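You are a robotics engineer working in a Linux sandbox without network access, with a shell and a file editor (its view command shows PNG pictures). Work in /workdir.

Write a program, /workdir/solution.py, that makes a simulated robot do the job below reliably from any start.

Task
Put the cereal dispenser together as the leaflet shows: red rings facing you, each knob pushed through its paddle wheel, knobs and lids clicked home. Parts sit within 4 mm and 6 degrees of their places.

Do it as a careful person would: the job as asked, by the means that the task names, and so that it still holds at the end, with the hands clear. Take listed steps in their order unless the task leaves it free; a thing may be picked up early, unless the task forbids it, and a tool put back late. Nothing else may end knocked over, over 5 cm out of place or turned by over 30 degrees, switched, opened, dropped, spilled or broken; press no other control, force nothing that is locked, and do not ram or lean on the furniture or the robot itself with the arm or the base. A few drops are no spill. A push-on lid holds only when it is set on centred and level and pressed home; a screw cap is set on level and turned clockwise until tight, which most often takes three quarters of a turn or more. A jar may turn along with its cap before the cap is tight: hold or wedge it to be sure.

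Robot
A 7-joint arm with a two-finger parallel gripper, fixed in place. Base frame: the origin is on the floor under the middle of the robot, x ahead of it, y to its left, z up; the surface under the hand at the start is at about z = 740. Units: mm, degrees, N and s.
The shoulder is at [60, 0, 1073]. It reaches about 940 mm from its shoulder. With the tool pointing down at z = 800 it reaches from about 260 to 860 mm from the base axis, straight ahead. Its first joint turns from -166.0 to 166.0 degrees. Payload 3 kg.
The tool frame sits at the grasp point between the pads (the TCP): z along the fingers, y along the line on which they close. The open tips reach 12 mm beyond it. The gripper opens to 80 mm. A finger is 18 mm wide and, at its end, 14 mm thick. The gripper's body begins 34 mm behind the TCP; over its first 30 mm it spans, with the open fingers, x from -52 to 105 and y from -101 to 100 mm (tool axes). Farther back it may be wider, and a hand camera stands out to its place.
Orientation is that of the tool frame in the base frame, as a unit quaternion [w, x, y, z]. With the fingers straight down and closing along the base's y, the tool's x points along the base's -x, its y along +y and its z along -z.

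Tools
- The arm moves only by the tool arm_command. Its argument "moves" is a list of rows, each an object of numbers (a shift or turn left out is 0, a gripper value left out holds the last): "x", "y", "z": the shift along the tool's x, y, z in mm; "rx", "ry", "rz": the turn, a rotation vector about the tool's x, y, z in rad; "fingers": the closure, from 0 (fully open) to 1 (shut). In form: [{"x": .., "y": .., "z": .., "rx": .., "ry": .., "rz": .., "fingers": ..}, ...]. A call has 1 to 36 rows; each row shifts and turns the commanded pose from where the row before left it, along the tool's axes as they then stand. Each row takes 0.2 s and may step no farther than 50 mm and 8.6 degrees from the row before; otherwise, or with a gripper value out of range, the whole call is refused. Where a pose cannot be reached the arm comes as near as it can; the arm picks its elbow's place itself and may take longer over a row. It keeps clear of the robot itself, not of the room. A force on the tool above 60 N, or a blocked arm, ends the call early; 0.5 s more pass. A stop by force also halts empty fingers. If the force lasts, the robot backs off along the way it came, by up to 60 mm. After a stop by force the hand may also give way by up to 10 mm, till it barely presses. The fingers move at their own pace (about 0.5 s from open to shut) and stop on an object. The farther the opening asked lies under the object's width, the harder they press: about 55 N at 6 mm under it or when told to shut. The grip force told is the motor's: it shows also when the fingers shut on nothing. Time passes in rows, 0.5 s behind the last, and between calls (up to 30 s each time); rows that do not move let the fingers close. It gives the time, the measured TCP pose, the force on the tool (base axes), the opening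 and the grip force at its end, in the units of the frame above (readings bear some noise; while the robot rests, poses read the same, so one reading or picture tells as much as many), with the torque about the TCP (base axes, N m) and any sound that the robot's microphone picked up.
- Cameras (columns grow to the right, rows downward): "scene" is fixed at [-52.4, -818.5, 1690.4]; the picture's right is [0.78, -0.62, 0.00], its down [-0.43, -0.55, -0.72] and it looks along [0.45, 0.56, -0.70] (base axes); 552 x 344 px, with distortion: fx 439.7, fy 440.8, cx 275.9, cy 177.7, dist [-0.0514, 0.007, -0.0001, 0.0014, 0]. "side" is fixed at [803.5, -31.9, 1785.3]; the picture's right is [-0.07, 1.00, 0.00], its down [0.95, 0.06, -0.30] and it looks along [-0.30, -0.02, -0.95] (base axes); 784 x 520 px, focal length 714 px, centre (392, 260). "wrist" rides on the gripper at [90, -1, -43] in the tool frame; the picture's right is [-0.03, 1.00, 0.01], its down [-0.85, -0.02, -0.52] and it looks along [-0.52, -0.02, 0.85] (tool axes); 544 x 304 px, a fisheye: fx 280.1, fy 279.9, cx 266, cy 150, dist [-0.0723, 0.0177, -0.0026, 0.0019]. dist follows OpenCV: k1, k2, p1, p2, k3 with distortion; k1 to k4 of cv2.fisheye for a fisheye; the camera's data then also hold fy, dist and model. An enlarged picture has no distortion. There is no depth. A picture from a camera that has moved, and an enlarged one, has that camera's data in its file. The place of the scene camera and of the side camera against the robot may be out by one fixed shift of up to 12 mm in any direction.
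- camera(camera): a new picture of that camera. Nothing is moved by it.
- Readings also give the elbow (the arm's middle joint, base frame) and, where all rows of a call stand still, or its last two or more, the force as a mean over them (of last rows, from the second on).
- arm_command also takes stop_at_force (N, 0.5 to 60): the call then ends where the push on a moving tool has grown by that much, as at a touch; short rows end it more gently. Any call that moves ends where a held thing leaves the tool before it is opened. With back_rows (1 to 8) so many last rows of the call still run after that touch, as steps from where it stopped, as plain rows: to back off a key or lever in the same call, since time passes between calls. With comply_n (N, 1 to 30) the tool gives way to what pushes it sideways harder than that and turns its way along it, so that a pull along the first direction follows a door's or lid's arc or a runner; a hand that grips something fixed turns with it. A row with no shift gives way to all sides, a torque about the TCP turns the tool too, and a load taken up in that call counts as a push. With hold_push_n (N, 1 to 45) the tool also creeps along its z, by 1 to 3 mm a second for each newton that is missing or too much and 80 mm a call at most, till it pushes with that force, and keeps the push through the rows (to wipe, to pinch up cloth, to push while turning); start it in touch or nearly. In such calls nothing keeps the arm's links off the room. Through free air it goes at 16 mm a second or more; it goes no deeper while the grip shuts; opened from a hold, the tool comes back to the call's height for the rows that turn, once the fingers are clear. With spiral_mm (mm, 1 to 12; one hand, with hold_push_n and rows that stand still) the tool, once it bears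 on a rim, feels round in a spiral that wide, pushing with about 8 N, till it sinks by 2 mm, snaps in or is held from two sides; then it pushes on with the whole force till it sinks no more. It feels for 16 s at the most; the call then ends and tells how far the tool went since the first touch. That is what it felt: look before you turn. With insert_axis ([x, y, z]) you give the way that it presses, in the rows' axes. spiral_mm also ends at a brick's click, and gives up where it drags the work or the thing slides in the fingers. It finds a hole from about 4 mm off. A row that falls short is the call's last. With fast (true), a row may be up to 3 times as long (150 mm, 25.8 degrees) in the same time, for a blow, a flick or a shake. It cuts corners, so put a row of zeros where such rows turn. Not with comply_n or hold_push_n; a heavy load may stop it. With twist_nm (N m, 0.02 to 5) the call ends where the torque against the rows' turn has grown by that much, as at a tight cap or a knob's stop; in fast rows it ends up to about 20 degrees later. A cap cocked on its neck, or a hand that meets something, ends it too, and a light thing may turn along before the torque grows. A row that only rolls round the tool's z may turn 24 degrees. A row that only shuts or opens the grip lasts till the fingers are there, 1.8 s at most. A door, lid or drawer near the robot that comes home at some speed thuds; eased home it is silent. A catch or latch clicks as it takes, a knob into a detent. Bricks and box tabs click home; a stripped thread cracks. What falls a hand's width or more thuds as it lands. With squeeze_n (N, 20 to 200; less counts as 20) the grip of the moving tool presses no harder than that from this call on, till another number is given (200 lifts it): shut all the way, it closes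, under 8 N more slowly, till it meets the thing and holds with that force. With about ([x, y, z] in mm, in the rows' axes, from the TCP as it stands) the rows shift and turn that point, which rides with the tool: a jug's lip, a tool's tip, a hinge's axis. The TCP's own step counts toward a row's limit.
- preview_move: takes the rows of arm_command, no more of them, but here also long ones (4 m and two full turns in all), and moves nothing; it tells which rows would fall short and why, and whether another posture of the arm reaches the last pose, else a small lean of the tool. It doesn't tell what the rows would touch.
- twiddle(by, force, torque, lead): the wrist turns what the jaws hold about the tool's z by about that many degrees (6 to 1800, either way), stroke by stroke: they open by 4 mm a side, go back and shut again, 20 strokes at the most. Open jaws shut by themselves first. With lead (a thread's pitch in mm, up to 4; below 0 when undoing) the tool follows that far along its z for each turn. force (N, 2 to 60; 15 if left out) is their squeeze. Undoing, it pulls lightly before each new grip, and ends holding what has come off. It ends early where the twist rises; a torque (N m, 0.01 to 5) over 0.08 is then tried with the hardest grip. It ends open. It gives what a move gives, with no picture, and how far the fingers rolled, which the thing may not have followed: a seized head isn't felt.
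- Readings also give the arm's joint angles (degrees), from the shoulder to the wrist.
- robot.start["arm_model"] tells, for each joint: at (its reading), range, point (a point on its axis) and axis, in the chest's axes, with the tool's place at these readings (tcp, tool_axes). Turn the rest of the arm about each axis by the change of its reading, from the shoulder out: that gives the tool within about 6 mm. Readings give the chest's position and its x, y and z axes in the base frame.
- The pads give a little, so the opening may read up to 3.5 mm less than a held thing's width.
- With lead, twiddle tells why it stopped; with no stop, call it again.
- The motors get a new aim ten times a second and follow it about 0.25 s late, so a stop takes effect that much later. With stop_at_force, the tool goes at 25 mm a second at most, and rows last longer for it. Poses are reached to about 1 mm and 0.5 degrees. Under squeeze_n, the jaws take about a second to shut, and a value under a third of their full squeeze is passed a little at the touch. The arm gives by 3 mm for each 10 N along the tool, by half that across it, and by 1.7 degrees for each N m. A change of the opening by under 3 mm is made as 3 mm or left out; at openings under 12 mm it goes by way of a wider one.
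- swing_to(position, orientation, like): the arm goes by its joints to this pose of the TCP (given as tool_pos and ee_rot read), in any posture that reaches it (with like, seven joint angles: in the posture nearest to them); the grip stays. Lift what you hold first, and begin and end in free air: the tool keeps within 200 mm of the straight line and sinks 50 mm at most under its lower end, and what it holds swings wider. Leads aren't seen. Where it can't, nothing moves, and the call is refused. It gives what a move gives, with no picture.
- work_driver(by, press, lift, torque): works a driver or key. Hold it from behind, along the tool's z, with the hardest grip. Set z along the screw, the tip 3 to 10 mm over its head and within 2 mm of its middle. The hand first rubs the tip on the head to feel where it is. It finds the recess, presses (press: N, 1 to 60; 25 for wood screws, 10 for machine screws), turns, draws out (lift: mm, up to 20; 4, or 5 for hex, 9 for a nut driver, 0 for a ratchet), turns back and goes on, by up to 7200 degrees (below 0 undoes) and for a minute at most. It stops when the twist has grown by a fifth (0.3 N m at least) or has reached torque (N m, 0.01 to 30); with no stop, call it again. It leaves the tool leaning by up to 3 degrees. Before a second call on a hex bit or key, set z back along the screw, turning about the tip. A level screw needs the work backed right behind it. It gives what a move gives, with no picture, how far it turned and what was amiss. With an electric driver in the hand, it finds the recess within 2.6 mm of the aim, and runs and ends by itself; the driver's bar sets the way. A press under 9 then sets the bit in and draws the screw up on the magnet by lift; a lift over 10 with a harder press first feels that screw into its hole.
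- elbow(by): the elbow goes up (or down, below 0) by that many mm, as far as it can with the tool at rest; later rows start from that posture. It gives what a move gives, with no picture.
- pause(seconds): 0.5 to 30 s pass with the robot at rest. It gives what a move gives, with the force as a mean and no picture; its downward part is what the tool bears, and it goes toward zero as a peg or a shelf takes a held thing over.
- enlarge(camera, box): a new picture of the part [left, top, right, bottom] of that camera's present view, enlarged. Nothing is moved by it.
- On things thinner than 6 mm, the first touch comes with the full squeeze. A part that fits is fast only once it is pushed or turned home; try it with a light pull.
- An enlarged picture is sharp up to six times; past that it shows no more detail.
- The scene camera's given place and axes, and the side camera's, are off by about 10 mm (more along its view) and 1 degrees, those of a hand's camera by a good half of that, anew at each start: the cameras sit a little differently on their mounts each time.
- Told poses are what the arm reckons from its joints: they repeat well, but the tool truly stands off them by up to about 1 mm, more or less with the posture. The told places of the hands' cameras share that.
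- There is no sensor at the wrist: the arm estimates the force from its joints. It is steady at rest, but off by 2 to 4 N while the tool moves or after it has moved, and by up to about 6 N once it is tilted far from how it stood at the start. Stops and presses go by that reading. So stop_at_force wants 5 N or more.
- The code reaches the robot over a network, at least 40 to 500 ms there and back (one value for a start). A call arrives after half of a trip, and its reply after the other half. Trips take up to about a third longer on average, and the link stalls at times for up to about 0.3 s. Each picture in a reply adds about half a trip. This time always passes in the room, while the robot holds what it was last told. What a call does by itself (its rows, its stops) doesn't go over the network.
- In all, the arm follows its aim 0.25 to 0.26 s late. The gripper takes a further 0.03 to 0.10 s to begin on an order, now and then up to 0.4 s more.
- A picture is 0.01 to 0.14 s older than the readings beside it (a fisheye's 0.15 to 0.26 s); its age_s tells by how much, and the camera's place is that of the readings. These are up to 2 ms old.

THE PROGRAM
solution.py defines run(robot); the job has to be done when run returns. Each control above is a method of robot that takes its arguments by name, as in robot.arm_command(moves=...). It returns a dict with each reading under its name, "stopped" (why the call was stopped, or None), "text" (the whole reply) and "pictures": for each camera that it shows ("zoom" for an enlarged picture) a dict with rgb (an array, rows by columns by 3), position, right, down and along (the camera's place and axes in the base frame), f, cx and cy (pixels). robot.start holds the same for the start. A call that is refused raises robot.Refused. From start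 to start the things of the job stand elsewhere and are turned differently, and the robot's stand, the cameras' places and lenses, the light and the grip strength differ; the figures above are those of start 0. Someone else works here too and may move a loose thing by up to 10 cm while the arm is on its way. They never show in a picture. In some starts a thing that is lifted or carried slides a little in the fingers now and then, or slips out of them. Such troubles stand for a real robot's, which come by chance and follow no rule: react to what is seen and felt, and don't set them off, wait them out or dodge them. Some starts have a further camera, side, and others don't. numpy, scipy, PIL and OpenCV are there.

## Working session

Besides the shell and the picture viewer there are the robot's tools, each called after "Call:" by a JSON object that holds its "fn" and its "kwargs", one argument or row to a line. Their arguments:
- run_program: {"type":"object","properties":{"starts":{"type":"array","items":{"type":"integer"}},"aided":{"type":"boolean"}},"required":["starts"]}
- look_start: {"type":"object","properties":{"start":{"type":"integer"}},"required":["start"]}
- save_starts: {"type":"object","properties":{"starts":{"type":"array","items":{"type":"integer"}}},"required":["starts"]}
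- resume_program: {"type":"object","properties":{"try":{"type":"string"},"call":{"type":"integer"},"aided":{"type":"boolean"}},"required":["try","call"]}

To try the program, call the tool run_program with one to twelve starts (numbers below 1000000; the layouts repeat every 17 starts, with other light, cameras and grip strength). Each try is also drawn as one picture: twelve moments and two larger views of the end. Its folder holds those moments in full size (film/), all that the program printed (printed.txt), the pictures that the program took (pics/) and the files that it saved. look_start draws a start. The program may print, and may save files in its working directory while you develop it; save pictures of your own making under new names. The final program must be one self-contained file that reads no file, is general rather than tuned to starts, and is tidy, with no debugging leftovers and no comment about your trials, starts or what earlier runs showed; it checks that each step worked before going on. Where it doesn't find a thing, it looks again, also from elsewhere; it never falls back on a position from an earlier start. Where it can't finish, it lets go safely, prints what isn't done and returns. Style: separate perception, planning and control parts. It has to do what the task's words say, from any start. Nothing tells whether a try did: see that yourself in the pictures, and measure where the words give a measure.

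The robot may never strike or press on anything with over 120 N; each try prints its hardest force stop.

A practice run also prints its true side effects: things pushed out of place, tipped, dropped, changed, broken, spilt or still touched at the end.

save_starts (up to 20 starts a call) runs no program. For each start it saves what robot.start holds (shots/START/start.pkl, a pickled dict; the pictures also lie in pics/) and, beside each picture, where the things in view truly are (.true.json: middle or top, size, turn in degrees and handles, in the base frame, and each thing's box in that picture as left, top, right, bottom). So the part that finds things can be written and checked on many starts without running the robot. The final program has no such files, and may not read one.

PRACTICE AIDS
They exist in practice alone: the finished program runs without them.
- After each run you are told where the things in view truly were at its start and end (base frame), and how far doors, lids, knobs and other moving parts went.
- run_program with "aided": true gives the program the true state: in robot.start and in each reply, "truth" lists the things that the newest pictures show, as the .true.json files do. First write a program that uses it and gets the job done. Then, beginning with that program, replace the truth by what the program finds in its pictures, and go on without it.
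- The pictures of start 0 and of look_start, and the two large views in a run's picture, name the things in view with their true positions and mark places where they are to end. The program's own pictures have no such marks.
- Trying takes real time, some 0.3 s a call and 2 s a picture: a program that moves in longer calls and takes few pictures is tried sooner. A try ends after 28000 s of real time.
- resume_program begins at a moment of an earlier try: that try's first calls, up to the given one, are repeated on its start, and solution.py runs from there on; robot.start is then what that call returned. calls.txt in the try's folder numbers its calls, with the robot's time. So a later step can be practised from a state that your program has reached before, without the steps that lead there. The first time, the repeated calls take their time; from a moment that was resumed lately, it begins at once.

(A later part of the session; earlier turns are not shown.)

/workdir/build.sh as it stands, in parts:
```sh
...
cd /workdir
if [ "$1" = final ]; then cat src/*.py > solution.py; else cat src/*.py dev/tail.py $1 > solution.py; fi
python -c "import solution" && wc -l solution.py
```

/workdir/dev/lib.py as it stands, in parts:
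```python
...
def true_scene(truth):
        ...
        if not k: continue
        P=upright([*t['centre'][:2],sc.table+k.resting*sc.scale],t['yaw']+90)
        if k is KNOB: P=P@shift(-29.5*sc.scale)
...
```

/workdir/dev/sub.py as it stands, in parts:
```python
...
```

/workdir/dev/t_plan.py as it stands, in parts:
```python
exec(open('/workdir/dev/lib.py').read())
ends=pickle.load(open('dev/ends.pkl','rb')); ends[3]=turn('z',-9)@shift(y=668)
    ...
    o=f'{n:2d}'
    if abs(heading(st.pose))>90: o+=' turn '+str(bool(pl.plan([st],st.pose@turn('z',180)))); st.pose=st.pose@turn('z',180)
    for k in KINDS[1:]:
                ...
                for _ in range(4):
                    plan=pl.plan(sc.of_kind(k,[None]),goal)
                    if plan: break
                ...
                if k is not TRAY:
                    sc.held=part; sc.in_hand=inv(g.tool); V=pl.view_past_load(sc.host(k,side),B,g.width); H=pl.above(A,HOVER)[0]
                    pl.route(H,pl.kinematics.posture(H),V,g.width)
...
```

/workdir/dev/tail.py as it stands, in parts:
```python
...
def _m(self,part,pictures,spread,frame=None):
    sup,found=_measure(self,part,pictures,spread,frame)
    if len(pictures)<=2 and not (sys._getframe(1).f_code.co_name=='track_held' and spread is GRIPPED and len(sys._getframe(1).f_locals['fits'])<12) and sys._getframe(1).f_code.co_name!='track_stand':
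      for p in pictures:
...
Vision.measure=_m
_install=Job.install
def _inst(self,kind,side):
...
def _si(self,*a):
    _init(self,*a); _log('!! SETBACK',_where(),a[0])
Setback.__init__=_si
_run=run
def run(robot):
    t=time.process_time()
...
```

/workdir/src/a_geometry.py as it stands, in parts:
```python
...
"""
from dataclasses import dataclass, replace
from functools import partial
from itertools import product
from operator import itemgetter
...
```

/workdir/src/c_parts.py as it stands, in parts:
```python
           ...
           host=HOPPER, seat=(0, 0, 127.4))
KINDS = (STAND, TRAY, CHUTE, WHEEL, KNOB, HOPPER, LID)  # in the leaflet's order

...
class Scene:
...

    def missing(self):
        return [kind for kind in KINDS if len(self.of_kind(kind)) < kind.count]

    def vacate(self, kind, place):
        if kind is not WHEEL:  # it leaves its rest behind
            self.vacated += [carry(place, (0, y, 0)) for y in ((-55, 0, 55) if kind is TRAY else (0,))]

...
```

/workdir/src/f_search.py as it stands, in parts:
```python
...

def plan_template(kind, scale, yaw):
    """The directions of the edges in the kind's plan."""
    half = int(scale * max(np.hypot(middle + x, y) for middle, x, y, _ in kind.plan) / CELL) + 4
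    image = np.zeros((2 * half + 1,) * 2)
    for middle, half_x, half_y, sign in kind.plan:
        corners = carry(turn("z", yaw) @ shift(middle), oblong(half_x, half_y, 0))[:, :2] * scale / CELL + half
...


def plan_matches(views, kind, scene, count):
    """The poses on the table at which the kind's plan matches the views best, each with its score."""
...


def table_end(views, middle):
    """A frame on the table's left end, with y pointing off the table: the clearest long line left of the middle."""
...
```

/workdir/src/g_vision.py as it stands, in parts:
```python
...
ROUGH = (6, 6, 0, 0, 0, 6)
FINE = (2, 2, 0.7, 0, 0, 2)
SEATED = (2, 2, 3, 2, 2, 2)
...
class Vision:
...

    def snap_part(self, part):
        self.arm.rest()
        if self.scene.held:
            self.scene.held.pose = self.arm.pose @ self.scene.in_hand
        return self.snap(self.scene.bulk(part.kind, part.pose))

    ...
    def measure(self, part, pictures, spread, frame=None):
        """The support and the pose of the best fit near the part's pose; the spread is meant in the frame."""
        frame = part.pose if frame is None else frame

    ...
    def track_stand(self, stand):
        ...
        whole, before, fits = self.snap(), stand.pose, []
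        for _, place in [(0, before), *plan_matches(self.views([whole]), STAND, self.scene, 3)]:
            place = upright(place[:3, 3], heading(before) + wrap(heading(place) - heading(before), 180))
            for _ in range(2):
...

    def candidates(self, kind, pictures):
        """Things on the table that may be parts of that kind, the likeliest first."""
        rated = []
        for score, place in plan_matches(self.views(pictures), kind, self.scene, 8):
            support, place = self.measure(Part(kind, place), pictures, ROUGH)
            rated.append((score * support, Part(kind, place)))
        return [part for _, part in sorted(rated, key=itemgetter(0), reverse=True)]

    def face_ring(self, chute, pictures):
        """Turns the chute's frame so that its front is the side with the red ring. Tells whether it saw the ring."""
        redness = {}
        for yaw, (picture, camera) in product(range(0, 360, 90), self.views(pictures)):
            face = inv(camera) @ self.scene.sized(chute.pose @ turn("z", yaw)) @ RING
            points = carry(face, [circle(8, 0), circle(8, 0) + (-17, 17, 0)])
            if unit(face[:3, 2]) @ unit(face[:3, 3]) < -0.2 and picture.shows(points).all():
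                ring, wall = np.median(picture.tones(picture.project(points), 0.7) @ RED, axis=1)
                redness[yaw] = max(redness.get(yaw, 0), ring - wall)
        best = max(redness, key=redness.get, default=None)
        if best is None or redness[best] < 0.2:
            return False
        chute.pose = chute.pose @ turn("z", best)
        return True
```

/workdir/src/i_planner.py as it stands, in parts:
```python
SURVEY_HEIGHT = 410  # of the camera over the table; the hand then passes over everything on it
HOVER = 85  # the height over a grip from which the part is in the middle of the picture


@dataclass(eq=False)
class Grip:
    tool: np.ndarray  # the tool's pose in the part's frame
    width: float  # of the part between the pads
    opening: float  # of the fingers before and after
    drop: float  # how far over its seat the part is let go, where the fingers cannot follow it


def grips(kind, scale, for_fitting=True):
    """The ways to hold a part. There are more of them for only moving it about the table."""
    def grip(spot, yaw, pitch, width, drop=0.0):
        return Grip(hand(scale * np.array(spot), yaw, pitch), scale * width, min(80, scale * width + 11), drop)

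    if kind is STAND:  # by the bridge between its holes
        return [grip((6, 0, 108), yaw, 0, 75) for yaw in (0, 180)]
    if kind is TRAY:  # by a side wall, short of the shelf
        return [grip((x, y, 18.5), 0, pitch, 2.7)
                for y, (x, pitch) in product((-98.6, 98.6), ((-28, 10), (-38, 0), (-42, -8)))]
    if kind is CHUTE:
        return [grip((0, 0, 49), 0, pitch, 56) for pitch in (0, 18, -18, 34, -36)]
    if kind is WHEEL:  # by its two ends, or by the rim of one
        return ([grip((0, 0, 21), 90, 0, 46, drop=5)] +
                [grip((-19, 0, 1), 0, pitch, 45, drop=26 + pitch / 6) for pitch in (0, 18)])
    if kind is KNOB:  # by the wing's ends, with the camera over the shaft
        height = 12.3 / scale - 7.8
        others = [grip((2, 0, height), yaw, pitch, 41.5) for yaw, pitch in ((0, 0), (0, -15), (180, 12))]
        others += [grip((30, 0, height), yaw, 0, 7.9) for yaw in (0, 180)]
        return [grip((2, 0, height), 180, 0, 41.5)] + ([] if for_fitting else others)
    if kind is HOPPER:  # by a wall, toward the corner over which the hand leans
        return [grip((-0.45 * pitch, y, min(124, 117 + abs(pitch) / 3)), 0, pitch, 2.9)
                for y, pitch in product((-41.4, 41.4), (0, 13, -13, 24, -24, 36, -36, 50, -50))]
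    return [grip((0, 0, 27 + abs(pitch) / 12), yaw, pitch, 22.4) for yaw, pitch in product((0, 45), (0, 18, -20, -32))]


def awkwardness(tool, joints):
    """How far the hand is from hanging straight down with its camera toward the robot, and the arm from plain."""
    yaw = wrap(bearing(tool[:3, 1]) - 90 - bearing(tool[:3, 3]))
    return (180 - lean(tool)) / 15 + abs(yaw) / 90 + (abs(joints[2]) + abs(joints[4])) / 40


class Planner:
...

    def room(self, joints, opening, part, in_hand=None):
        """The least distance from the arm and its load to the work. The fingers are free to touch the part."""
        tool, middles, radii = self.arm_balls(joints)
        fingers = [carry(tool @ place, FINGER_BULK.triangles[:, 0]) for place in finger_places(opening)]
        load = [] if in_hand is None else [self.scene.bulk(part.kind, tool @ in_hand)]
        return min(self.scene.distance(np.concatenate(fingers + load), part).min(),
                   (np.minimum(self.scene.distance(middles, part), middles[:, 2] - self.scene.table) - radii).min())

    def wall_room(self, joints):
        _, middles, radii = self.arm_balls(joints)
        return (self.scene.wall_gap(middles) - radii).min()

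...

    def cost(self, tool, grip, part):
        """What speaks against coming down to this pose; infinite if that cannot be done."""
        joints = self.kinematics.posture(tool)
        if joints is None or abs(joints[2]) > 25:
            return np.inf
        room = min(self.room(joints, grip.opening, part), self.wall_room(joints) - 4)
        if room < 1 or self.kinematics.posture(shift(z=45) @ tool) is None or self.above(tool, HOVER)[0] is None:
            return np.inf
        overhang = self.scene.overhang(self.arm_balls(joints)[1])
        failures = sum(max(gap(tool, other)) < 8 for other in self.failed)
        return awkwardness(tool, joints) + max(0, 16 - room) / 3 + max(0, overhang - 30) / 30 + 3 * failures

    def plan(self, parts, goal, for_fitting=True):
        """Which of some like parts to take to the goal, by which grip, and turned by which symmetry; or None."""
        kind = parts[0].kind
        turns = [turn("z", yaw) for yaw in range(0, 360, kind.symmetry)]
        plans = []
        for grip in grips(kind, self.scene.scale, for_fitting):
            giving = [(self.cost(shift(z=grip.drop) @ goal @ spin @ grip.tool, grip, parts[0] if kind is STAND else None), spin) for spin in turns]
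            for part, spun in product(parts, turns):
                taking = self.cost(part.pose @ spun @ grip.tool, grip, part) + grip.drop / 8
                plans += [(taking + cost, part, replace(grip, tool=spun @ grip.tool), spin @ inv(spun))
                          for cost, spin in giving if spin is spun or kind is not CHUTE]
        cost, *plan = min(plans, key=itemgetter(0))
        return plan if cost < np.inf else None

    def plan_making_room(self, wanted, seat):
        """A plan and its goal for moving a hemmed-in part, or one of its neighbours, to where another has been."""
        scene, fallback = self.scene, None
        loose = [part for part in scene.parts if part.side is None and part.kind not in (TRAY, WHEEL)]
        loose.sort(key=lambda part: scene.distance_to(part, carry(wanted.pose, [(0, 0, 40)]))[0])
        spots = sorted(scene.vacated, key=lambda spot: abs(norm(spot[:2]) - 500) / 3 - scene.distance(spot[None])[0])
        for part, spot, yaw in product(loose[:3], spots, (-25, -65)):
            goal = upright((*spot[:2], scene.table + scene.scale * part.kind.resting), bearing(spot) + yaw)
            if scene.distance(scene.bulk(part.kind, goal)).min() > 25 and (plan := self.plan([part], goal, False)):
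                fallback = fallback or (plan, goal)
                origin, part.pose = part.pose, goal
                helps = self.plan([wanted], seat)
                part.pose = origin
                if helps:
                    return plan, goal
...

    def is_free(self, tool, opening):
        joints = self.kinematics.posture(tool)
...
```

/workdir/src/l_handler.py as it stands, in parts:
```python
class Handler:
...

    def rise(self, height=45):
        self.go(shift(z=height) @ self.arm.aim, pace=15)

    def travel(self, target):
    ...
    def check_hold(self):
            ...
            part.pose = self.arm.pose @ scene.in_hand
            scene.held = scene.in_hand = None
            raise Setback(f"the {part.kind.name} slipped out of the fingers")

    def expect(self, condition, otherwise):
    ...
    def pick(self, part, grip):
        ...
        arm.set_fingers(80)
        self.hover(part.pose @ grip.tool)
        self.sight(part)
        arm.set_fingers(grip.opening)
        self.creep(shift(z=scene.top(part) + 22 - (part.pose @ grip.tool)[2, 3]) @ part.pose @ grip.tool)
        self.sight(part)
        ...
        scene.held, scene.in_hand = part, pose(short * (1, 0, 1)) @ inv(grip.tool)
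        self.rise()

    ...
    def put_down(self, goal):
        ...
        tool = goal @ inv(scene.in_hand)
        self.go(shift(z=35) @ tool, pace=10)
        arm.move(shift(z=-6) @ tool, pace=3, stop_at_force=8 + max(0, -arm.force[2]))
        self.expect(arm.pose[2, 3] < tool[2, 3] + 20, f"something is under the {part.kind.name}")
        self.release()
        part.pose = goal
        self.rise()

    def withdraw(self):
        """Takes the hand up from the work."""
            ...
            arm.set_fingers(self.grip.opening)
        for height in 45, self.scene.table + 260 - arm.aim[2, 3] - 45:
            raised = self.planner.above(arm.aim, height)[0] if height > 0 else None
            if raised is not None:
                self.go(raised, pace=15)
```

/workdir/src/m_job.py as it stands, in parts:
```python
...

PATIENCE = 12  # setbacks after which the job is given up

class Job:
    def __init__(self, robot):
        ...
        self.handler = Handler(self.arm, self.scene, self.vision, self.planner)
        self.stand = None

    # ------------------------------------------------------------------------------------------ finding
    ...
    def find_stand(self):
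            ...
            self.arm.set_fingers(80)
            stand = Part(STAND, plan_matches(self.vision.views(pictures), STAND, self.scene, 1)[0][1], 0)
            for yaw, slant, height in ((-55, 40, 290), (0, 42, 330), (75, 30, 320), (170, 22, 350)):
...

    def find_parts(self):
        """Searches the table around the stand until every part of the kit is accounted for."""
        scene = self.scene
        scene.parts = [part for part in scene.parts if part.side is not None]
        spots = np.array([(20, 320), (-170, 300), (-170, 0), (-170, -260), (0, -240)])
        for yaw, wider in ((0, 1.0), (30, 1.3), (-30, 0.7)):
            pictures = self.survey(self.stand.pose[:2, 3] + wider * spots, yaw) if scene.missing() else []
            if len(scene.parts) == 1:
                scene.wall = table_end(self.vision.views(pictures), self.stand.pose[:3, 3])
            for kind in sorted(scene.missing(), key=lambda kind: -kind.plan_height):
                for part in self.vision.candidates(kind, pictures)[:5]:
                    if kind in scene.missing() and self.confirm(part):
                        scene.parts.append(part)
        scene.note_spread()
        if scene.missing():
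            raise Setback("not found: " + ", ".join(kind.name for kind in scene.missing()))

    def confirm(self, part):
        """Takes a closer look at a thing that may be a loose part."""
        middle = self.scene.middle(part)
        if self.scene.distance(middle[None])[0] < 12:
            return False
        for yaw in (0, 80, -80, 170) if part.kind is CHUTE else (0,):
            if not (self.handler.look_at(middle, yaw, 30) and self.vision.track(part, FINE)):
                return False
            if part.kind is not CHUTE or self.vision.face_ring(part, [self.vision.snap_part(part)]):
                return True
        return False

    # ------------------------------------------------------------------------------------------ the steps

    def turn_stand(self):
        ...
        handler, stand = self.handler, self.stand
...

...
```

```bash
cd /workdir && cat > /tmp/e.py <<'EOF'
exec(open('dev/sub.py').read())
sub('src/a_geometry.py','from itertools import product','from itertools import chain, islice, product')
P='src/c_parts.py'
between(P,'@dataclass(eq=False)\nclass Kind:','KINDS = (','''@dataclass(eq=False)
class Lie:
    """A way in which a part rests, and how it then looks from above."""
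    place: np.ndarray  # the part's pose in a level frame on the table
    symmetry: int  # it looks the same after this turn about the vertical
    plan_height: float  # the height over the table at which it shows its plan
    plan: list  # rectangles: middle along x, half sizes, and 1, or -1 for the opposite tint
    steady: bool = True  # whether it can be put on the bare table that way


@dataclass(eq=False)
class Kind:
    name: str
    count: int
    shape: Shape
    boxes: list  # lowest and highest corner of each box that the part fills
    spins: list  # the turns after which its shape is the same
    tint: tuple  # weights of red, green and blue in which it stands out from the table; None for a mirror
    lies: list  # first the one in which it is laid out, then those into which it may fall
    clear: float = 0.45  # the least support of a fit that is believed
    host: "Kind" = None  # what it is fitted to
    seat: tuple = (0, 0, 0)  # its origin in the host's frame, on the left side

    def __post_init__(self):
        self.bulk = np.concatenate([lattice(low, high, 20) for low, high in self.boxes])


def spins(about_z=360, about_x=360):
    return [turn("x", roll) @ turn("z", yaw) for roll in range(0, 360, about_x) for yaw in range(0, 360, about_z)]


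ON_SIDE, UPSIDE_DOWN = turn("y", 90), turn("y", 180)
STAND = Kind("stand", 1, stand_shape(),
             [((-78, -125, 0), (78, 125, 16)), ((46, -45, 16), (67, 45, 103)), ((-32, -96, 103), (69, 96, 115)),
              ((-66, -110, 16), (45, -101, 25)), ((-66, 101, 16), (45, 110, 25))],
             spins(), BLUE, [Lie(shift(), 360, 9, [(0, 77, 124, 1)])], clear=0.25)
TRAY = Kind("crumb tray", 1, tray_shape(), [((-55, -100, 0), (55, 100, 18))],
            spins(180), None, [Lie(shift(), 180, 16, [(0, 54, 99, 1)])], clear=0.25, host=STAND, seat=(-10, 0, 16))
CHUTE = Kind("chute", 2, chute_shape(), [((-28, -28, 20), (28, 28, 60)), ((-18, -18, 0), (18, 18, 20))],
             spins(90), BRIGHT,
             [Lie(shift(), 90, 60, [(0, 28.5, 28.5, 1), (0, 23.5, 23.5, -1)]),
              Lie(shift(-40, 0, 28) @ ON_SIDE, 360, 50, [(0, 20, 28, 1), (-30, 10, 18, 1)]),
              Lie(shift(z=60) @ UPSIDE_DOWN, 90, 40, [(0, 28.5, 28.5, 1)])],
             host=STAND, seat=(2.55, 56, 95))
WHEEL = Kind("paddle wheel", 2, wheel_shape(), [((-23, -22, -15), (23, 22, 15)), ((-23, -15, -22), (23, 15, 22))],
             spins(180, 30), RED,
             [Lie(shift(z=30), 180, 33, [(0, 24, 23, 1)], steady=False),
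              Lie(shift(z=22.45), 180, 25, [(0, 24, 23, 1)], steady=False),
              Lie(shift(z=23) @ ON_SIDE, 90, 38, [(0, 22, 22, 1)])],
             host=CHUTE, seat=(0, 0, 47))
KNOB = Kind("wing knob", 2, knob_shape(), [((-11, -21, -8), (11, 21, 8)), ((11, -5, -5), (70, 5, 5))],
            spins(about_x=180), DARK, [Lie(shift(z=7.8), 360, 8, [(0, 11.5, 21.5, 1), (41, 29, 4, -1)])],
            host=CHUTE, seat=(-47.1, 0, 47))
HOPPER = Kind("hopper", 2, hopper_shape(), [((-43, -43, 45), (43, 43, 135)), ((-32, -32, 0), (32, 32, 45))],
              spins(90), BRIGHT,
              [Lie(shift(), 90, 135, [(0, 43, 43, 1)]),
               Lie(shift(-96, 0, 42.8) @ ON_SIDE, 360, 80, [(-3, 42, 43, 1), (-70, 25, 28, 1)]),
               Lie(shift(z=135.4) @ UPSIDE_DOWN, 90, 77, [(0, 43, 43, 1)])],
              clear=0.38, host=CHUTE, seat=(0, 0, 52.5))
LID = Kind("lid", 2, lid_shape(), [((-44, -44, 0), (44, 44, 14)), ((-11, -11, 14), (11, 11, 34))],
           spins(90), DARK, [Lie(shift(), 90, 10, [(0, 44, 44, 1)])], host=HOPPER, seat=(0, 0, 127.4))
''')
sub(P,'''    def missing(self):''','''    def lie_of(self, part):
        """The lie that the part is nearest to, and the level frame of that lie."""
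        frames = [(lie, part.pose @ spin @ inv(pose(self.scale * lie.place[:3, 3], lie.place[:3, :3])))
                  for lie, spin in product(part.kind.lies, part.kind.spins)]
        return min(frames, key=lambda entry: round(lean(entry[1])))

    def laid(self, lie, spot, yaw):
        """The pose of a part that lies at the spot, on the table or on the stand's foot."""
        low = np.array([[*spot[:2], self.table + 8]])
        on_foot = any(self.distance_to(stand, low)[0] == 0 for stand in self.of_kind(STAND))
        floor = upright((*spot[:2], self.table + 17 * self.scale * on_foot), yaw)
        return floor @ pose(self.scale * lie.place[:3, 3], lie.place[:3, :3])

    def let_fall(self, part):
        """Lowers the part onto what is under it."""
        points = self.bulk(part.kind, part.pose)
        falls = np.linspace(0, points[:, 2].min() - self.table, 100)
        fall = next((fall for fall in falls if self.distance(points - fall * UP, part).min() == 0), falls[-1])
        part.pose = shift(z=-fall) @ part.pose

    def is_taken(self, part):
        """Whether a loose part, or another of its kind, is known to be where the part is."""
        return any(self.distance_to(other, self.middle(part)[None])[0] < 8 for other in self.parts
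                   if other.side is None or other.kind is part.kind)

    def missing(self):''')
sub(P,'''        if kind is not WHEEL:  # it leaves its rest behind
''','''        if kind is not WHEEL and lean(place) < 1:  # a wheel leaves its rest behind
''')
P='src/f_search.py'
sub(P,'''def plan_template(kind, scale, yaw):
    """The directions of the edges in the kind's plan."""''','''def plan_template(kind, lie, scale, yaw):
    """The directions of the edges in the plan of a part that lies that way."""''')
sub(P,'kind.plan)','lie.plan)'); sub(P,'in kind.plan:','in lie.plan:')
between(P,'def plan_matches','def table_end','''def plan_matches(views, kind, lie, scene, count):
    """The poses on the table at which the lie's plan matches the views best, each with its score."""
    xs, ys = np.arange(120, 1080, CELL), np.arange(-660, 840, CELL)
    grid = np.stack(np.meshgrid(xs, ys, scene.table + scene.scale * lie.plan_height), -1)[:, :, 0]
    edges = plan_edges(views, kind, grid)
    yaws = np.arange(0, lie.symmetry, 6.0)
    templates = [plan_template(kind, lie, scene.scale, yaw) for yaw in yaws]
    scores = np.array([sum(cv2.filter2D(edges[..., axis], -1, template[..., axis], borderType=cv2.BORDER_CONSTANT)
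                           for axis in (0, 1)) for template in templates])
    best, matches = scores.max(0) * (scene.wall_gap(grid) > 0), []
    for _ in range(count):
        row, column = np.unravel_index(best.argmax(), best.shape)
        matches.append((best[row, column], scene.laid(lie, grid[row, column], yaws[scores[:, row, column].argmax()])))
        cv2.circle(best, (int(column), int(row)), 7, -1, -1)
    return matches


''')
P='src/g_vision.py'
sub(P,'FINE = (2','LEANING = (5, 5, 6, 7, 7, 5)\nFINE = (2')
sub(P,'frame = part.pose if frame is None else frame','frame = pose(self.scene.middle(part)) if frame is None else frame')
sub(P,'STAND, self.scene, 3)]:\n            place = upright(place[:3, 3], heading','STAND, STAND.lies[0], self.scene, 3)]:\n            place = upright((*place[:2, 3], self.scene.table), heading')
sub(P,'''    def snap_part(self, part):
''','''    def snap_part(self, part, wider=1.0):
''')
sub(P,'''        return self.snap(self.scene.bulk(part.kind, part.pose))''','''        middle = self.scene.middle(part)
        return self.snap(middle + wider * (self.scene.bulk(part.kind, part.pose) - middle))''')
between(P,'    def candidates(','        best = max(redness','''    def candidates(self, kind, pictures):
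        """Things on the table that may be parts of that kind, the likeliest first."""
        rated = []
        for lie in kind.lies:
            for score, place in plan_matches(self.views(pictures), kind, lie, self.scene, 8):
                if not self.scene.is_taken(Part(kind, place)):
                    support, place = self.measure(Part(kind, place), pictures, ROUGH)
                    rated.append((score * support, Part(kind, place)))
        return [part for _, part in sorted(rated, key=itemgetter(0), reverse=True)]

    def identify(self, part, pictures):
        """Finds how a loose part lies, level or leaning on something. Tells whether it is such a part at all."""
        _, frame = self.scene.lie_of(part)
        guesses = [self.scene.laid(lie, frame[:3, 3], heading(frame) + yaw)
                   for lie in part.kind.lies for yaw in range(0, lie.symmetry, 90)]
        fits = []
        for guess, doubt in [(part.pose, 0.04), *((guess, 0) for guess in guesses)]:
            part.pose = guess
            for spread, handicap in ((ROUGH, doubt), (FINE, doubt), (LEANING, 0.1), (LEANING, 0.1)):
                support, part.pose = self.measure(part, pictures, spread)
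                fits.append((support - handicap, part.pose))
        support, part.pose = max(fits, key=itemgetter(0))
        return support > part.kind.clear

    def face_ring(self, chute, picture):
        """Turns the chute's frame so that its front is the side with the red ring. Tells whether it saw the ring."""
        redness = {}
        for yaw in range(0, 360, 90):
            face = inv(picture.tool @ self.mount) @ self.scene.sized(chute.pose @ turn("z", yaw)) @ RING
            points = carry(face, [circle(8, 0), circle(8, 0) + (-17, 17, 0)])
            if unit(face[:3, 2]) @ unit(face[:3, 3]) < -0.2 and picture.shows(points).all():
                ring, wall = np.median(picture.tones(picture.project(points), 0.7) @ RED, axis=1)
                redness[yaw] = ring - wall
''')
P='src/i_planner.py'
sub(P,"HOVER = 85  # the height over a grip from which the part is in the middle of the picture\n","BACK = shift(z=-40)  # from a grip to where the fingers are clear of the part\nHOVER = 45  # from that much higher still, the part is in the middle of the picture\n")
between(P,'def grips(','def awkwardness','''def grips(kind, scale, for_fitting):
    """The ways to hold a part. There are more of them for only moving it about the table or turning it over."""
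    def grip(spot, yaw, pitch, width, drop=0.0, play=11.0):
        return Grip(hand(scale * np.array(spot), yaw, pitch), scale * width, min(80, scale * width + play), drop)

    others = []
    if kind is STAND:  # by the bridge between its holes
        fitting = [grip((6, 0, 108), yaw, 0, 75) for yaw in (0, 180)]
    elif kind is TRAY:  # by a side wall, short of the shelf
        fitting = [grip((x, y, 18.5), 0, pitch, 2.7, play=20)
                   for y, (x, pitch) in product((-98.6, 98.6), ((-28, 10), (-38, 0), (-42, -8)))]
    elif kind is CHUTE:  # across two walls
        fitting = [grip((0, 0, 49), 0, pitch, 56) for pitch in (0, 18, -18, 34, -36)]
        others = [grip((side * x, 0, z), 0, side * pitch, 56) for side in (-1, 1)
                  for x, z, pitch in ((-12, 48, 30), (-12, 48, 60), (-12, 40, 90), (-16, 28, 118), (-16, 26, 152))]
        others.append(grip((0, 0, 25), 0, 180, 56))
    elif kind is WHEEL:  # by its two ends, or by the rim of one
        fitting = [grip((0, 0, 21), 90, 0, 46, drop=5)]
        fitting += [grip((-19, 0, 1), 0, pitch, 45, drop=26 + pitch / 6) for pitch in (0, 18, 32)]
        others = [grip((-19, 0, 0), 0, pitch, 45) for pitch in (65, 90)]
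    elif kind is KNOB:  # by the wing's ends, with the camera over the shaft
        height = 12.3 / scale - 7.8
        fitting = [grip((2, 0, height), 180, 0, 41.5)]
        others = [grip((2, 0, height), yaw, pitch, 41.5) for yaw, pitch in ((0, 0), (0, -15), (180, 12))]
        others += [grip((30, 0, height), yaw, 0, 7.9) for yaw in (0, 180)]
    elif kind is HOPPER:  # by a wall, toward the corner over which the hand leans; else by its neck or skirt
        fitting = [grip((np.clip(-0.45 * pitch, -14, 14), y, min(125, 117 + abs(pitch) / 3)), 0, pitch, 2.9, play=14)
                   for y, pitch in product((-41.4, 41.4), (0, 13, -13, 24, -24, 35, -35, 45, -45))]
        others = [grip((-20 * side, 0, 24), 0, 90 * side, 53) for side in (-1, 1)]
        others += [grip((x, 0, 4), 0, pitch, 64.4) for x, pitch in ((0, 180), (-20, 140), (20, -125))]
    else:  # a lid, by its handle
        fitting = [grip((0, 0, 27 + abs(pitch) / 12), yaw, pitch, 22.4)
                   for yaw, pitch in product((0, 45), (0, 18, -20, -32))]
    return fitting if for_fitting else fitting + others


''')
between(P,'    def room(','    def wall_room','''    def room(self, joints, opening, part, in_hand=None):
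        """The least distance from the arm and its load to the work. The fingers are free to touch the part."""
        tool, middles, radii = self.arm_balls(joints)
        if in_hand is not None:
            load = self.scene.bulk(part.kind, tool @ in_hand)
            middles, radii = np.r_[middles, load], np.r_[radii, np.zeros(len(load))]
        fingers = [carry(tool @ place, FINGER_BULK.triangles[:, 0]) for place in finger_places(opening)]
        return min(self.scene.distance(np.concatenate(fingers), part).min(),
                   (np.minimum(self.scene.distance(middles, part), middles[:, 2] - self.scene.table) - radii).min())

''')
between(P,'    def cost(','    def is_free(','''    def cost(self, tool, grip, part):
        """What speaks against coming to this pose and leaving it again; infinite if that cannot be done."""
        if lean(tool) < 114 or abs(tool[2, 1]) > 0.42:
            return np.inf
        joints = self.kinematics.posture(tool)
        if joints is None or abs(joints[2]) > 25:
            return np.inf
        room = min(self.room(joints, grip.opening, part), self.wall_room(joints) - 4)
        ways = map(self.kinematics.posture, (shift(z=HOVER) @ tool, tool @ BACK))
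        if room < 1 or any(way is None or self.room(way, grip.opening, part) < 1 for way in ways):
            return np.inf
        if self.above(tool @ BACK, HOVER)[0] is None:
            return np.inf
        overhang = self.scene.overhang(self.arm_balls(joints)[1])
        failures = sum(max(gap(tool, other)) < 8 for other in self.failed)
        return awkwardness(tool, joints) + max(0, 16 - room) / 3 + max(0, overhang - 30) / 30 + 3 * failures

    def takings(self, parts, for_fitting):
        """The ways to take up one of some like parts: the cost, the part, the grip and the spin that it is under."""
        kind = parts[0].kind
        ways = [(self.cost(part.pose @ spun @ grip.tool, grip, part), part, grip, spun)
                for part, grip, spun in product(parts, grips(kind, self.scene.scale, for_fitting), kind.spins)]
        return [way for way in ways if way[0] < np.inf]

    def plan(self, takings, goal, spins_after):
        """Which part to take to the goal, by which grip, and how it is then turned there; or None."""
        plans, giving = [], {}
        for taking, part, grip, spun in takings:
            for spin in spins_after(spun):
                key = part, grip, id(spin)
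                if key not in giving:
                    giving[key] = self.cost(shift(z=grip.drop) @ goal @ spin @ grip.tool, grip, part) + grip.drop / 8
                plans.append((taking + giving[key], part, replace(grip, tool=spun @ grip.tool), spin @ inv(spun)))
        cost, *plan = min(plans, key=itemgetter(0), default=[np.inf])
        return plan if cost < np.inf else None

    def plan_fitting(self, parts, seat):
        """A plan for one of some like parts. A chute has to stand, so that its ring is known, and keeps its front."""
        kind, takings = parts[0].kind, self.takings(parts, True)
        if kind is CHUTE:
            return self.plan([way for way in takings if lean(way[1].pose) < 45], seat, lambda spun: [spun])
        return self.plan(takings, seat, lambda _: [spin for spin in kind.spins if lean(spin) < 1])

    def moves(self, part, lies, spots):
        """Plans, each with its goal, for putting the part down in one of these lies at a free spot."""
        scene, takings = self.scene, self.takings([part], False) if lies else []
        for lie, spot in product(lies, spots):
            for yaw in range(0, lie.symmetry, 45):
                goal = scene.laid(lie, spot, bearing(spot) - 25 - yaw)
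                if lie.steady and scene.distance(scene.bulk(part.kind, goal), part).min() > 25:
                    if plan := self.plan(takings, goal, lambda _: part.kind.spins):
                        yield plan, goal

    def plan_making_room(self, wanted, seat):
        """A move that sets a fallen part up, or frees a hemmed-in one: it or a neighbour goes where another was."""
        def lies_from(part, as_it_is):
            return part.kind.lies[:part.kind.lies.index(scene.lie_of(part)[0]) + as_it_is]

        scene, fallback = self.scene, None
        loose = [part for part in scene.parts if part.side is None and part.kind is not TRAY]
        loose.sort(key=lambda part: scene.distance_to(part, scene.middle(wanted)[None])[0])
        spots = sorted(scene.vacated, key=lambda spot: abs(norm(spot[:2]) - 500) / 3 - scene.distance(spot[None])[0])
        for part in loose[:4]:
            for plan, goal in self.moves(part, lies_from(part, True), spots[:6]):
                fallback = fallback or (plan, goal)
                origin, part.pose = part.pose, goal
                helps = self.plan_fitting([wanted], seat) or any(self.moves(wanted, lies_from(wanted, False), spots[:2]))
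                part.pose = origin
                if helps:
                    return plan, goal
        if not fallback:
            raise Setback(f"the {wanted.kind.name} cannot be reached")
        return fallback

''')
sub(P,'''    return fitting if for_fitting else fitting + others''','''    return fitting if for_fitting else [replace(way, drop=0) for way in fitting] + others''')
P='src/l_handler.py'
sub(P,'''    def rise(self, height=45):
        self.go(shift(z=height) @ self.arm.aim, pace=15)
''','''    def back_off(self):
        """Lifts the held part, or draws the empty fingers back."""
        self.go(shift(z=HOVER) @ self.arm.aim if self.scene.held else self.arm.aim @ BACK, pace=15)
''')
sub(P,'self.rise()','self.back_off()',0)
sub(P,'''            scene.held = scene.in_hand = None
            raise''','''            scene.held = scene.in_hand = None
            scene.let_fall(part)
            raise''')
sub(P,'self.hover(part.pose @ grip.tool)','self.hover(part.pose @ grip.tool @ BACK)')
sub(P,'self.creep(shift(z=scene.top(part) + 22 - (part.pose @ grip.tool)[2, 3]) @ part.pose @ grip.tool)','self.creep(part.pose @ grip.tool @ BACK)')
between(P,'        self.go(shift(z=35) @ tool, pace=10)','        self.release()\n        part.pose','''        self.creep(shift(z=30) @ tool)
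        arm.move(shift(z=-6) @ tool, pace=3, stop_at_force=8 + max(0, -arm.force[2]))
        self.check_hold()
''')
between(P,'        for height in 45, self.scene.table','                self.go(raised, pace=15)','''        arm.move(shift(z=HOVER) @ arm.aim if self.scene.held else arm.aim @ BACK, pace=15)
        lacking = self.scene.table + 260 - arm.aim[2, 3]
        raised = self.planner.above(arm.aim, lacking)[0] if lacking > 0 else None
        if raised is not None:
''')
sub(P,'                self.go(raised, pace=15)','            self.go(raised, pace=15)')
P='src/m_job.py'
sub(P,'STAND, self.scene, 1)[0][1], 0)','STAND, STAND.lies[0], self.scene, 1)[0][1], 0)')
sub(P,'PATIENCE = 12  # setbacks after which the job is given up','PATIENCE = 7  # setbacks at one step after which the job is given up')
between(P,'    def find_parts(','    # ------------------------------------------------------------------------------------------ the steps','''    def find_parts(self):
        """Looks for the loose parts where they were last, then searches the table until none is missing."""
        scene = self.scene
        known = [part for part in scene.parts if part.side is None]
        scene.parts = [part for part in scene.parts if part.side is not None]
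        last_seen = [part.pose[:2, 3] for part in known if not self.adopt(replace(part))]
        spots = np.array([(20, 320), (-170, 300), (-170, 0), (-170, -260), (0, -240)])
        for yaw, wider in ((0, 1.0), (30, 1.3), (-30, 0.7)):
            pictures = self.survey([*last_seen, *self.stand.pose[:2, 3] + wider * spots], yaw) if scene.missing() else []
            if len(scene.parts) == 1:
                scene.wall = table_end(self.vision.views(pictures), self.stand.pose[:3, 3])
            for kind in sorted(scene.missing(), key=lambda kind: -kind.lies[0].plan_height):
                for part in self.vision.candidates(kind, pictures)[:8]:
                    self.adopt(part)
        scene.note_spread()
        if scene.missing():
            raise Setback("not found: " + ", ".join(kind.name for kind in scene.missing()))

    def adopt(self, part):
        """Adds a thing to the known parts if a closer look shows that it is a missing one. Tells whether it did."""
        scene = self.scene
        if part.kind in scene.missing() and not scene.is_taken(part) and self.confirm(part) and not scene.is_taken(part):
            scene.parts.append(part)
        return part in scene.parts

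    def confirm(self, part):
        """Looks at a loose part from two sides, and round a standing chute until its ring shows."""
        middle, height = self.scene.middle(part), max(SURVEY_HEIGHT, self.scene.top(part) - self.scene.table + 200)
        looks = (self.vision.snap_part(part, 1.3) for yaw in (-35, 35, 110, -110, 170)
                 if self.handler.look_at(middle, yaw, 30, height))
        pictures = list(islice(looks, 2))
        if not self.vision.identify(part, pictures):
            return False
        if part.kind is CHUTE and lean(part.pose) < 45:
            return any(self.vision.face_ring(part, picture) for picture in chain(pictures, looks))
        return True

''')
sub(P,'plan = self.planner.plan([stand], ','plan = self.planner.plan_fitting([stand], ')
sub(P,'            handler.rise()\n            arm.set_fingers(32','            handler.back_off()\n            arm.set_fingers(32')
sub(P,'handler.hover(pusher, 45)','handler.hover(pusher)')
s=open(P).read(); s=s[:s.index('    def install(')]+'''    def fetch(self, kind, seat):
        """Takes up a part for that seat, after setting it up or making room. Gives how it will be turned there."""
        handler, loose = self.handler, self.scene.of_kind(kind, [None])
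        for _ in range(5):
            if plan := self.planner.plan_fitting(loose, seat):
                handler.pick(*plan[:2])
                return plan[2]
            (part, grip, turned), spot = self.planner.plan_making_room(loose[0], seat)
            handler.pick(part, grip)
            handler.put_down(spot @ turned)
            self.scene.vacate(part.kind, handler.origin)
            self.arm.set_fingers(80)
            handler.expect(self.confirm(part), f"the {part.kind.name} is not where it was put")
        raise Setback(f"the {kind.name} cannot be reached")

    def sits(self, part):
        """Looks from up to three sides whether a part is in its seat."""
        middle, height = self.scene.middle(part), self.scene.top(part) - self.scene.table + 220
        return any(self.handler.look_at(middle, yaw, 20, height) and self.vision.is_seated(part) for yaw in (0, 60, -60))

    def install(self, kind, side):
        handler, scene = self.handler, self.scene
        clicks = kind in (KNOB, LID)
        for part, spin in product(scene.of_kind(kind, [None]), kind.spins[:1] if kind is CHUTE else kind.spins):
            if not clicks and max(gap(part.pose @ spin, scene.seat(kind, side))) < 3:
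                part.pose, part.side = scene.seat(kind, side), side
                return
        turned = self.fetch(kind, scene.seat(kind, side) @ shift(-50 * (kind is TRAY)))
        part = scene.held
        {TRAY: self.fit_tray, CHUTE: self.fit_chute, WHEEL: self.fit_wheel, KNOB: self.fit_knob,
         HOPPER: self.fit_hopper, LID: self.fit_lid}[kind](side, turned)
        scene.vacate(kind, handler.origin)
        part.pose, part.side = scene.seat(kind, side), side
        handler.back_off()
        handler.hover(self.arm.aim)
        self.arm.set_fingers(80)
        if not (clicks or self.vision.is_seated(part) or self.sits(part)):
            part.side = None
            raise Setback(f"the {kind.name} is not in its place")

    # ------------------------------------------------------------------------------------------ the whole

    def still_to_do(self):
        sides = {STAND: [0], TRAY: [0], KNOB: [1, -1], LID: [1, -1]}
        return [(kind, side) for kind in KINDS for side in sides.get(kind, [-1, 1]) if not self.scene.of_kind(kind, [side])]

    def take_stock(self):
        """Finds the stand and the parts. A hopper that is no longer on its chute counts as loose again."""
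        self.find_stand_again() if self.stand else self.find_stand()
        for hopper in self.scene.of_kind(HOPPER, [-1, 1]):
            if not self.scene.of_kind(LID, [hopper.side]) and not self.sits(hopper):
                hopper.side = None
        self.find_parts()

    def assemble(self):
        """Takes the leaflet's steps. After a setback it empties the hand, looks at everything again and goes on."""
        setbacks = Counter()
        while self.still_to_do() and max(setbacks.values(), default=0) < PATIENCE:
            try:
                if setbacks:
                    self.handler.empty_hand()
                self.take_stock()
                if self.stand.pose[:2, 0] @ self.stand.pose[:2, 3] < 0:
                    self.turn_stand()
                for kind, side in self.still_to_do():
                    self.install(kind, side)
            except self.troubles as trouble:
                print(f"Setback: {trouble}.")
                setbacks[len(self.still_to_do())] += 1

    def finish(self):
        """Lets go, takes the hand clear of the work, and tells what is not done."""
        with suppress(*self.troubles):
            self.handler.empty_hand()
        with suppress(*self.troubles):
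            if self.scene.held:
                self.handler.set_down_here()
            self.handler.travel(hand((380, 0, self.scene.table + 430)))
        left = [kind.name + ("", " (left)", " (right)")[side] for kind, side in self.still_to_do()]
        print("Not done: " + ", ".join(left) + "." if left else "The dispenser is put together.")


def run(robot):
    job = Job(robot)
    job.assemble()
    job.finish()
'''
open(P,'w').write(s)
sub(P,'        self.stand = None\n','        self.troubles = Setback, robot.Refused\n        self.stand = None\n')
sub('src/a_geometry.py','from dataclasses','from collections import Counter\nfrom contextlib import suppress\nfrom dataclasses')
P='src/l_handler.py'
s=open(P).read(); s=s[:s.index('    def withdraw(')]+'''    def set_down_here(self):
        """Lowers the held part onto whatever is under it, and lets go."""
        arm = self.arm
        arm.move(shift(z=self.scene.table - arm.aim[2, 3]) @ arm.aim, pace=5, stop_at_force=8 + max(0, -arm.force[2]))
        self.release()
        self.back_off()

    def empty_hand(self):
        """Takes the hand up from the work, and puts back what it holds."""
        if not self.scene.held and self.grip and self.arm.opening < self.grip.opening - 3:
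            self.arm.set_fingers(self.grip.opening)
        with suppress(Setback):
            self.back_off()
        if self.scene.held:
            self.put_down(self.origin)


'''
open(P,'w').write(s)
EOF
python /tmp/e.py && ./build.sh
```

```text
1686 solution.py
```

```bash
cd /workdir && cat > /tmp/e.py <<'EOF'
exec(open('dev/sub.py').read())
P='src/l_handler.py'
sub(P,'''            self.put_down(self.origin)
''','''            self.put_down(self.origin)
        raised, _ = self.planner.above(self.arm.aim, max(0, self.scene.table + 260 - self.arm.aim[2, 3]))
        if raised is not None:
            self.go(raised, pace=15)
''')
sub(P,'"""Takes the hand up from the work, and puts back what it holds."""','"""Puts back what the hand holds, and takes it up from the work."""')
sub('dev/lib.py','sc.table+k.resting*sc.scale','sc.table+k.lies[0].place[2,3]*sc.scale')
P='dev/t_plan.py'
sub(P,'pl.plan([st]','pl.plan_fitting([st]'); sub(P,'pl.plan(sc.of','pl.plan_fitting(sc.of'); sub(P,'pl.above(A,HOVER)','pl.above(A,45)')
P='dev/tail.py'
sub(P,"""    _init(self,*a); _log('!! SETBACK',_where(),a[0])
""","""    _init(self,*a); _log('!! SETBACK',_where(),a[0])
    global PATIENCE
    if sum('not found' in l for l in _L)>=2: PATIENCE=0
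""")
sub(P,"and sys._getframe(1).f_code.co_name!='track_stand':","and sys._getframe(1).f_code.co_name not in('track_stand','identify','candidates'):")
sub(P,"_install=Job.install","""_identify=Vision.identify
def _id(self,part,pictures):
    before=part.pose; ok=_identify(self,part,pictures); lie,fr=self.scene.lie_of(part)
    if pictures: self.measure(part,pictures,(.01,.01,0,0,0,0)); _PICS[-1]['before']=before
    _log('   id',part.kind.name,ok,'lie',part.kind.lies.index(lie),f'lean {lean(fr):.0f} floor {fr[2,3]-self.scene.table:.0f}'); return ok
Vision.identify=_id
_install=Job.install""")
EOF
python /tmp/e.py && ./build.sh && (python dev/t_plan.py 0 1 2 3 4 5 6 7 8 > /tmp/a.txt & python dev/t_plan.py 9 10 11 12 13 14 15 16 > /tmp/b.txt; wait; cat /tmp/a.txt /tmp/b.txt | sed -E 's/\([0-9]{2,},[0-9]{2,}\)/./g; s/ +/ /g')
```

```text
1697 solution.py
 0 | tray . |chute . . |wheel R(8,3) R(29,3) | knob (30,7) (20,7) |opper . . |lid (51,8) p-20(38,7) 20s
 1 | tray . |chute . . |wheel (34,2) R(53,4) | knob (31,6) (41,6) |opper . p13. |lid (22,7) (55,7) 18s
 2 | tray (2,12) |chute . . |wheel R(9,2) R(30,2) | knob (19,8) (28,8) |opper . . |lid . . 18s
 3 turn True | tray . |chute . . |wheel (35,2) R(25,3) | knob (18,7) (7,7) |opper . p-35. |lid (25,9) (55,9) 16s
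 4 | tray . |chute . p18(8,15) |wheel (29,2) (65,2) | knob (29,7) (25,7) |opper . p13. |lid (47,8) (43,8) 19s
 5 | tray p-8(10,7) |chute . . |wheel R(9,2) R(41,2) | knob (42,8) (42,8)q-4,-82 |opper . . |lid (48,9) p18(21,8) 20s
 6 | tray . |chute . . |wheel R(8,4) (4,2) | knob (31,6) (28,6) |opper . p13. |lid (20,7) p18(18,6) 18s
 7 | tray . |chute . . |wheel (20,3) (32,3) | knob (31,8) (32,8) |opper p24. p24. |lid . . 16s
 8 | tray . |chute . . |wheel (17,3) (54,3) | knob (20,7) MOVE-knob (39,7) |opper . p24. |lid . p-20(37,9) 16s
 9 | tray p-8(6,6) |chute . . |wheel (20,2) R(44,4) | knob (21,6) (27,6) |opper . . |lid (53,7) p-32(18,6) 18s
10 | tray . |chute . . |wheel (32,2) R(2,3) | knob (42,8) (11,8) |opper . p13. |lid (61,9) p18(27,8) 19s
11 | tray . |chute . . |wheel (35,2) R(21,3) | knob (32,7) MOVE-knob (43,7) |opper . . |lid (53,9) (15,9) 22s
12 | tray . |chute . . |wheel (22,2) (44,2) | knob (20,7) (15,7) |opper . . |lid (18,8) (55,8) 20s
13 | tray .q10,55 |chute . . |wheel (35,2) (10,2) | knob (12,7) MOVE-knob (46,7) |opper . . |lid (61,9) (28,9) 19s
14 turn True | tray . |chute . . |wheel (23,2) (41,2) | knob (31,6) (13,6) |opper . . |lid (35,8) p18(15,6) 19s
15 turn True | tray (8,13) |chute . . |wheel (8,1) MOVE-pper p30(22,1)q2,94 | knob (29,6) MOVE-lid MOVE-lid MOVE-lid MOVE-lid !!noplan |opper . . |lid (57,7) (57,7) 172s
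16 | tray (4,12) |chute . . |wheel (35,3) R(52,2) | knob (28,8) (5,8) |opper . . |lid . p-20(25,9) 20s
```

```bash
cd /workdir && sed -i 's/90, 0, 46, drop=5)/90, 0, 46, drop=6)/' src/i_planner.py && cat > /tmp/t.py <<'EOF'
exec(open('/workdir/dev/lib.py').read())
ends=pickle.load(open('dev/ends.pkl','rb'))
for n in (15,13,8,11):
    cal=pickle.load(open('dev/cal.pkl','rb'))[n]
    sc=true_scene(load(n)['truth']); st=sc.parts[0]; st.side=0; pl=planner_for(sc,cal['mount']@cal['E'],n); sc.wall=ends[n]; sc.note_spread()
    if abs(heading(st.pose))>90: st.pose=st.pose@turn('z',180)
    for k in (TRAY,CHUTE,WHEEL):
        for p,side in zip(sc.of_kind(k),(0,) if k.count==1 else (1,-1)): sc.vacate(k,p.pose); p.pose=sc.seat(k,side); p.side=side
    for p in sc.of_kind(KNOB):
        print(n,p.pose[:2,3],round(heading(p.pose)),[why(pl,p.pose@g.tool,g,p)+f'{pl.cost(p.pose@g.tool,g,p):.0f}' for g in grips(KNOB,sc.scale,False)])
    g=grips(KNOB,sc.scale,True)[0]
    print('  seat',[(why(pl,sc.seat(KNOB,s)@g.tool,g,p),pl.cost(sc.seat(KNOB,s)@g.tool,g,p),pl.kinematics.posture(sc.seat(KNOB,s)@g.tool)) for s in (1,-1)], pl.kinematics.low,pl.kinematics.high)
EOF
python /tmp/t.py
```

```text
15 [314.   -14.95] 19 ['noIKhoverinf', 'noIKhoverinf', 'okinf', 'okinf', 'okinf', 'okinf']
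15 [366.85 -96.5 ] -18 ['ok2', 'ok0', 'ok1', 'ok3', 'ok0', 'ok2']
  seat [('ok', np.float64(5.236951507492158), array([  22.15,    2.26,   -0.  ,  147.69,   -0.  ,   30.04, -166.84])), ('ok', np.float64(5.338624598112868), array([   8.63,    0.65,   -0.  ,  149.87,   -0.  ,   29.49, -180.36]))] [-159.  -62.  -55.   36. -159.  -28. -204.] [159.  94.  55. 169. 159. 174. 114.]
13 [403.55 -66.12] 35 ['okinf', 'ok0', 'ok2', 'okinf', 'ok0', 'ok3']
13 [ 375.44 -150.15] 8 ['ok3', 'ok2', 'ok6', 'ok6', 'ok2', 'ok3']
  seat [('ok', np.float64(4.686632354386626), array([  15.67,   11.81,   -0.  ,  134.45,   -0.  ,   33.74, -159.33])), ('ok', np.float64(4.812182134690518), array([   3.09,    8.06,   -0.  ,  140.03,   -0.  ,   31.91, -171.91]))] [-159.  -62.  -55.   36. -159.  -28. -204.] [159.  94.  55. 169. 159. 174. 114.]
8 [382.33  56.22] 49 ['ok2', 'ok0', 'ok2', 'ok3', 'ok0', 'ok2']
8 [448.93  -3.3 ] 27 ['fing-lidinf', 'fing-lidinf', 'body-lid+fing-lidinf', 'fing-lid8', 'ok3', 'ok5']
  seat [('ok', np.float64(4.787198305668965), array([  32.37,   13.7 ,    0.  ,  130.99,    0.  ,   35.31, -156.62])), ('ok', np.float64(4.917066792067813), array([  19.61,    9.02,    0.  ,  138.03,    0.  ,   32.94, -169.38]))] [-159.  -62.  -55.   36. -159.  -28. -204.] [159.  94.  55. 169. 159. 174. 114.]
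11 [ 383.27 -180.04] 26 ['ok2', 'ok1', 'ok2', 'okinf', 'ok1', 'ok2']
11 [ 464.43 -291.89] -6 ['fing-lidinf', 'fing-lidinf', 'fing-lidinf', 'fing-lidinf', 'ok2', 'ok3']
  seat [('ok', np.float64(4.841429069916913), array([  -3.51,   16.71,   -0.  ,  127.71,   -0.  ,   35.57, -187.52])), ('ok', np.float64(4.728035691874214), array([ -14.76,   20.14,   -0.  ,  122.2 ,   -0.  ,   37.65, -198.76]))] [-159.  -62.  -55.   36. -159.  -28. -204.] [159.  94.  55. 169. 159. 174. 114.]
```

```bash
cd /workdir && cat >> /tmp/t.py <<'EOF'
    if n==15:
        p=sc.of_kind(KNOB)[0]
        for g in grips(KNOB,sc.scale,False):
            T=p.pose@g.tool; print([pl.kinematics.posture(X) for X in (T,shift(z=45)@T,T@BACK)],pl.above(T@BACK,45)[1])
        for pitch in (0,-15,-30): print(pitch,[next((r for r in range(150,500,5) if (q:=pl.kinematics.posture(hand((r,0,z),0,pitch))) is not None and abs(q[2])<25),None) for z in (760,800,850,900,1000,1100)])
        break
EOF
python /tmp/t.py | tail -9 | sed -E 's/\.[0-9 ]{2}//g; s/ +/ /g; s/array//g'
```

```text
[([ 17, 16, -0, 163, 96, 0, 81]), None, None] None
[([ 17, 16, -0, 163, 95, 0, -98]), None, None] None
[([ -3, 10, -2, 168, -22, 15, -2]), None, None] [ 47 -16 -55 169 -31 39 4]
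[([ -21, 11, 10, 169, -38, 13, -171]), None, None] [ -1 -8 0 168 -7 31 -193]
[([ 10, 16, 5, 164, 76, -1, -79]), None, None] [ 32 -8 -38 169 -16 18 -8]
[([ 12, 16, 3, 164, 76, -1, 100]), None, None] [ 32 -8 -38 169 -16 18 -188]
0 [200, 215, 390, 385, 345, 300]
-15 [150, 330, 335, 330, 280, 245]
-30 [255, 270, 275, 270, 220, 185]
```

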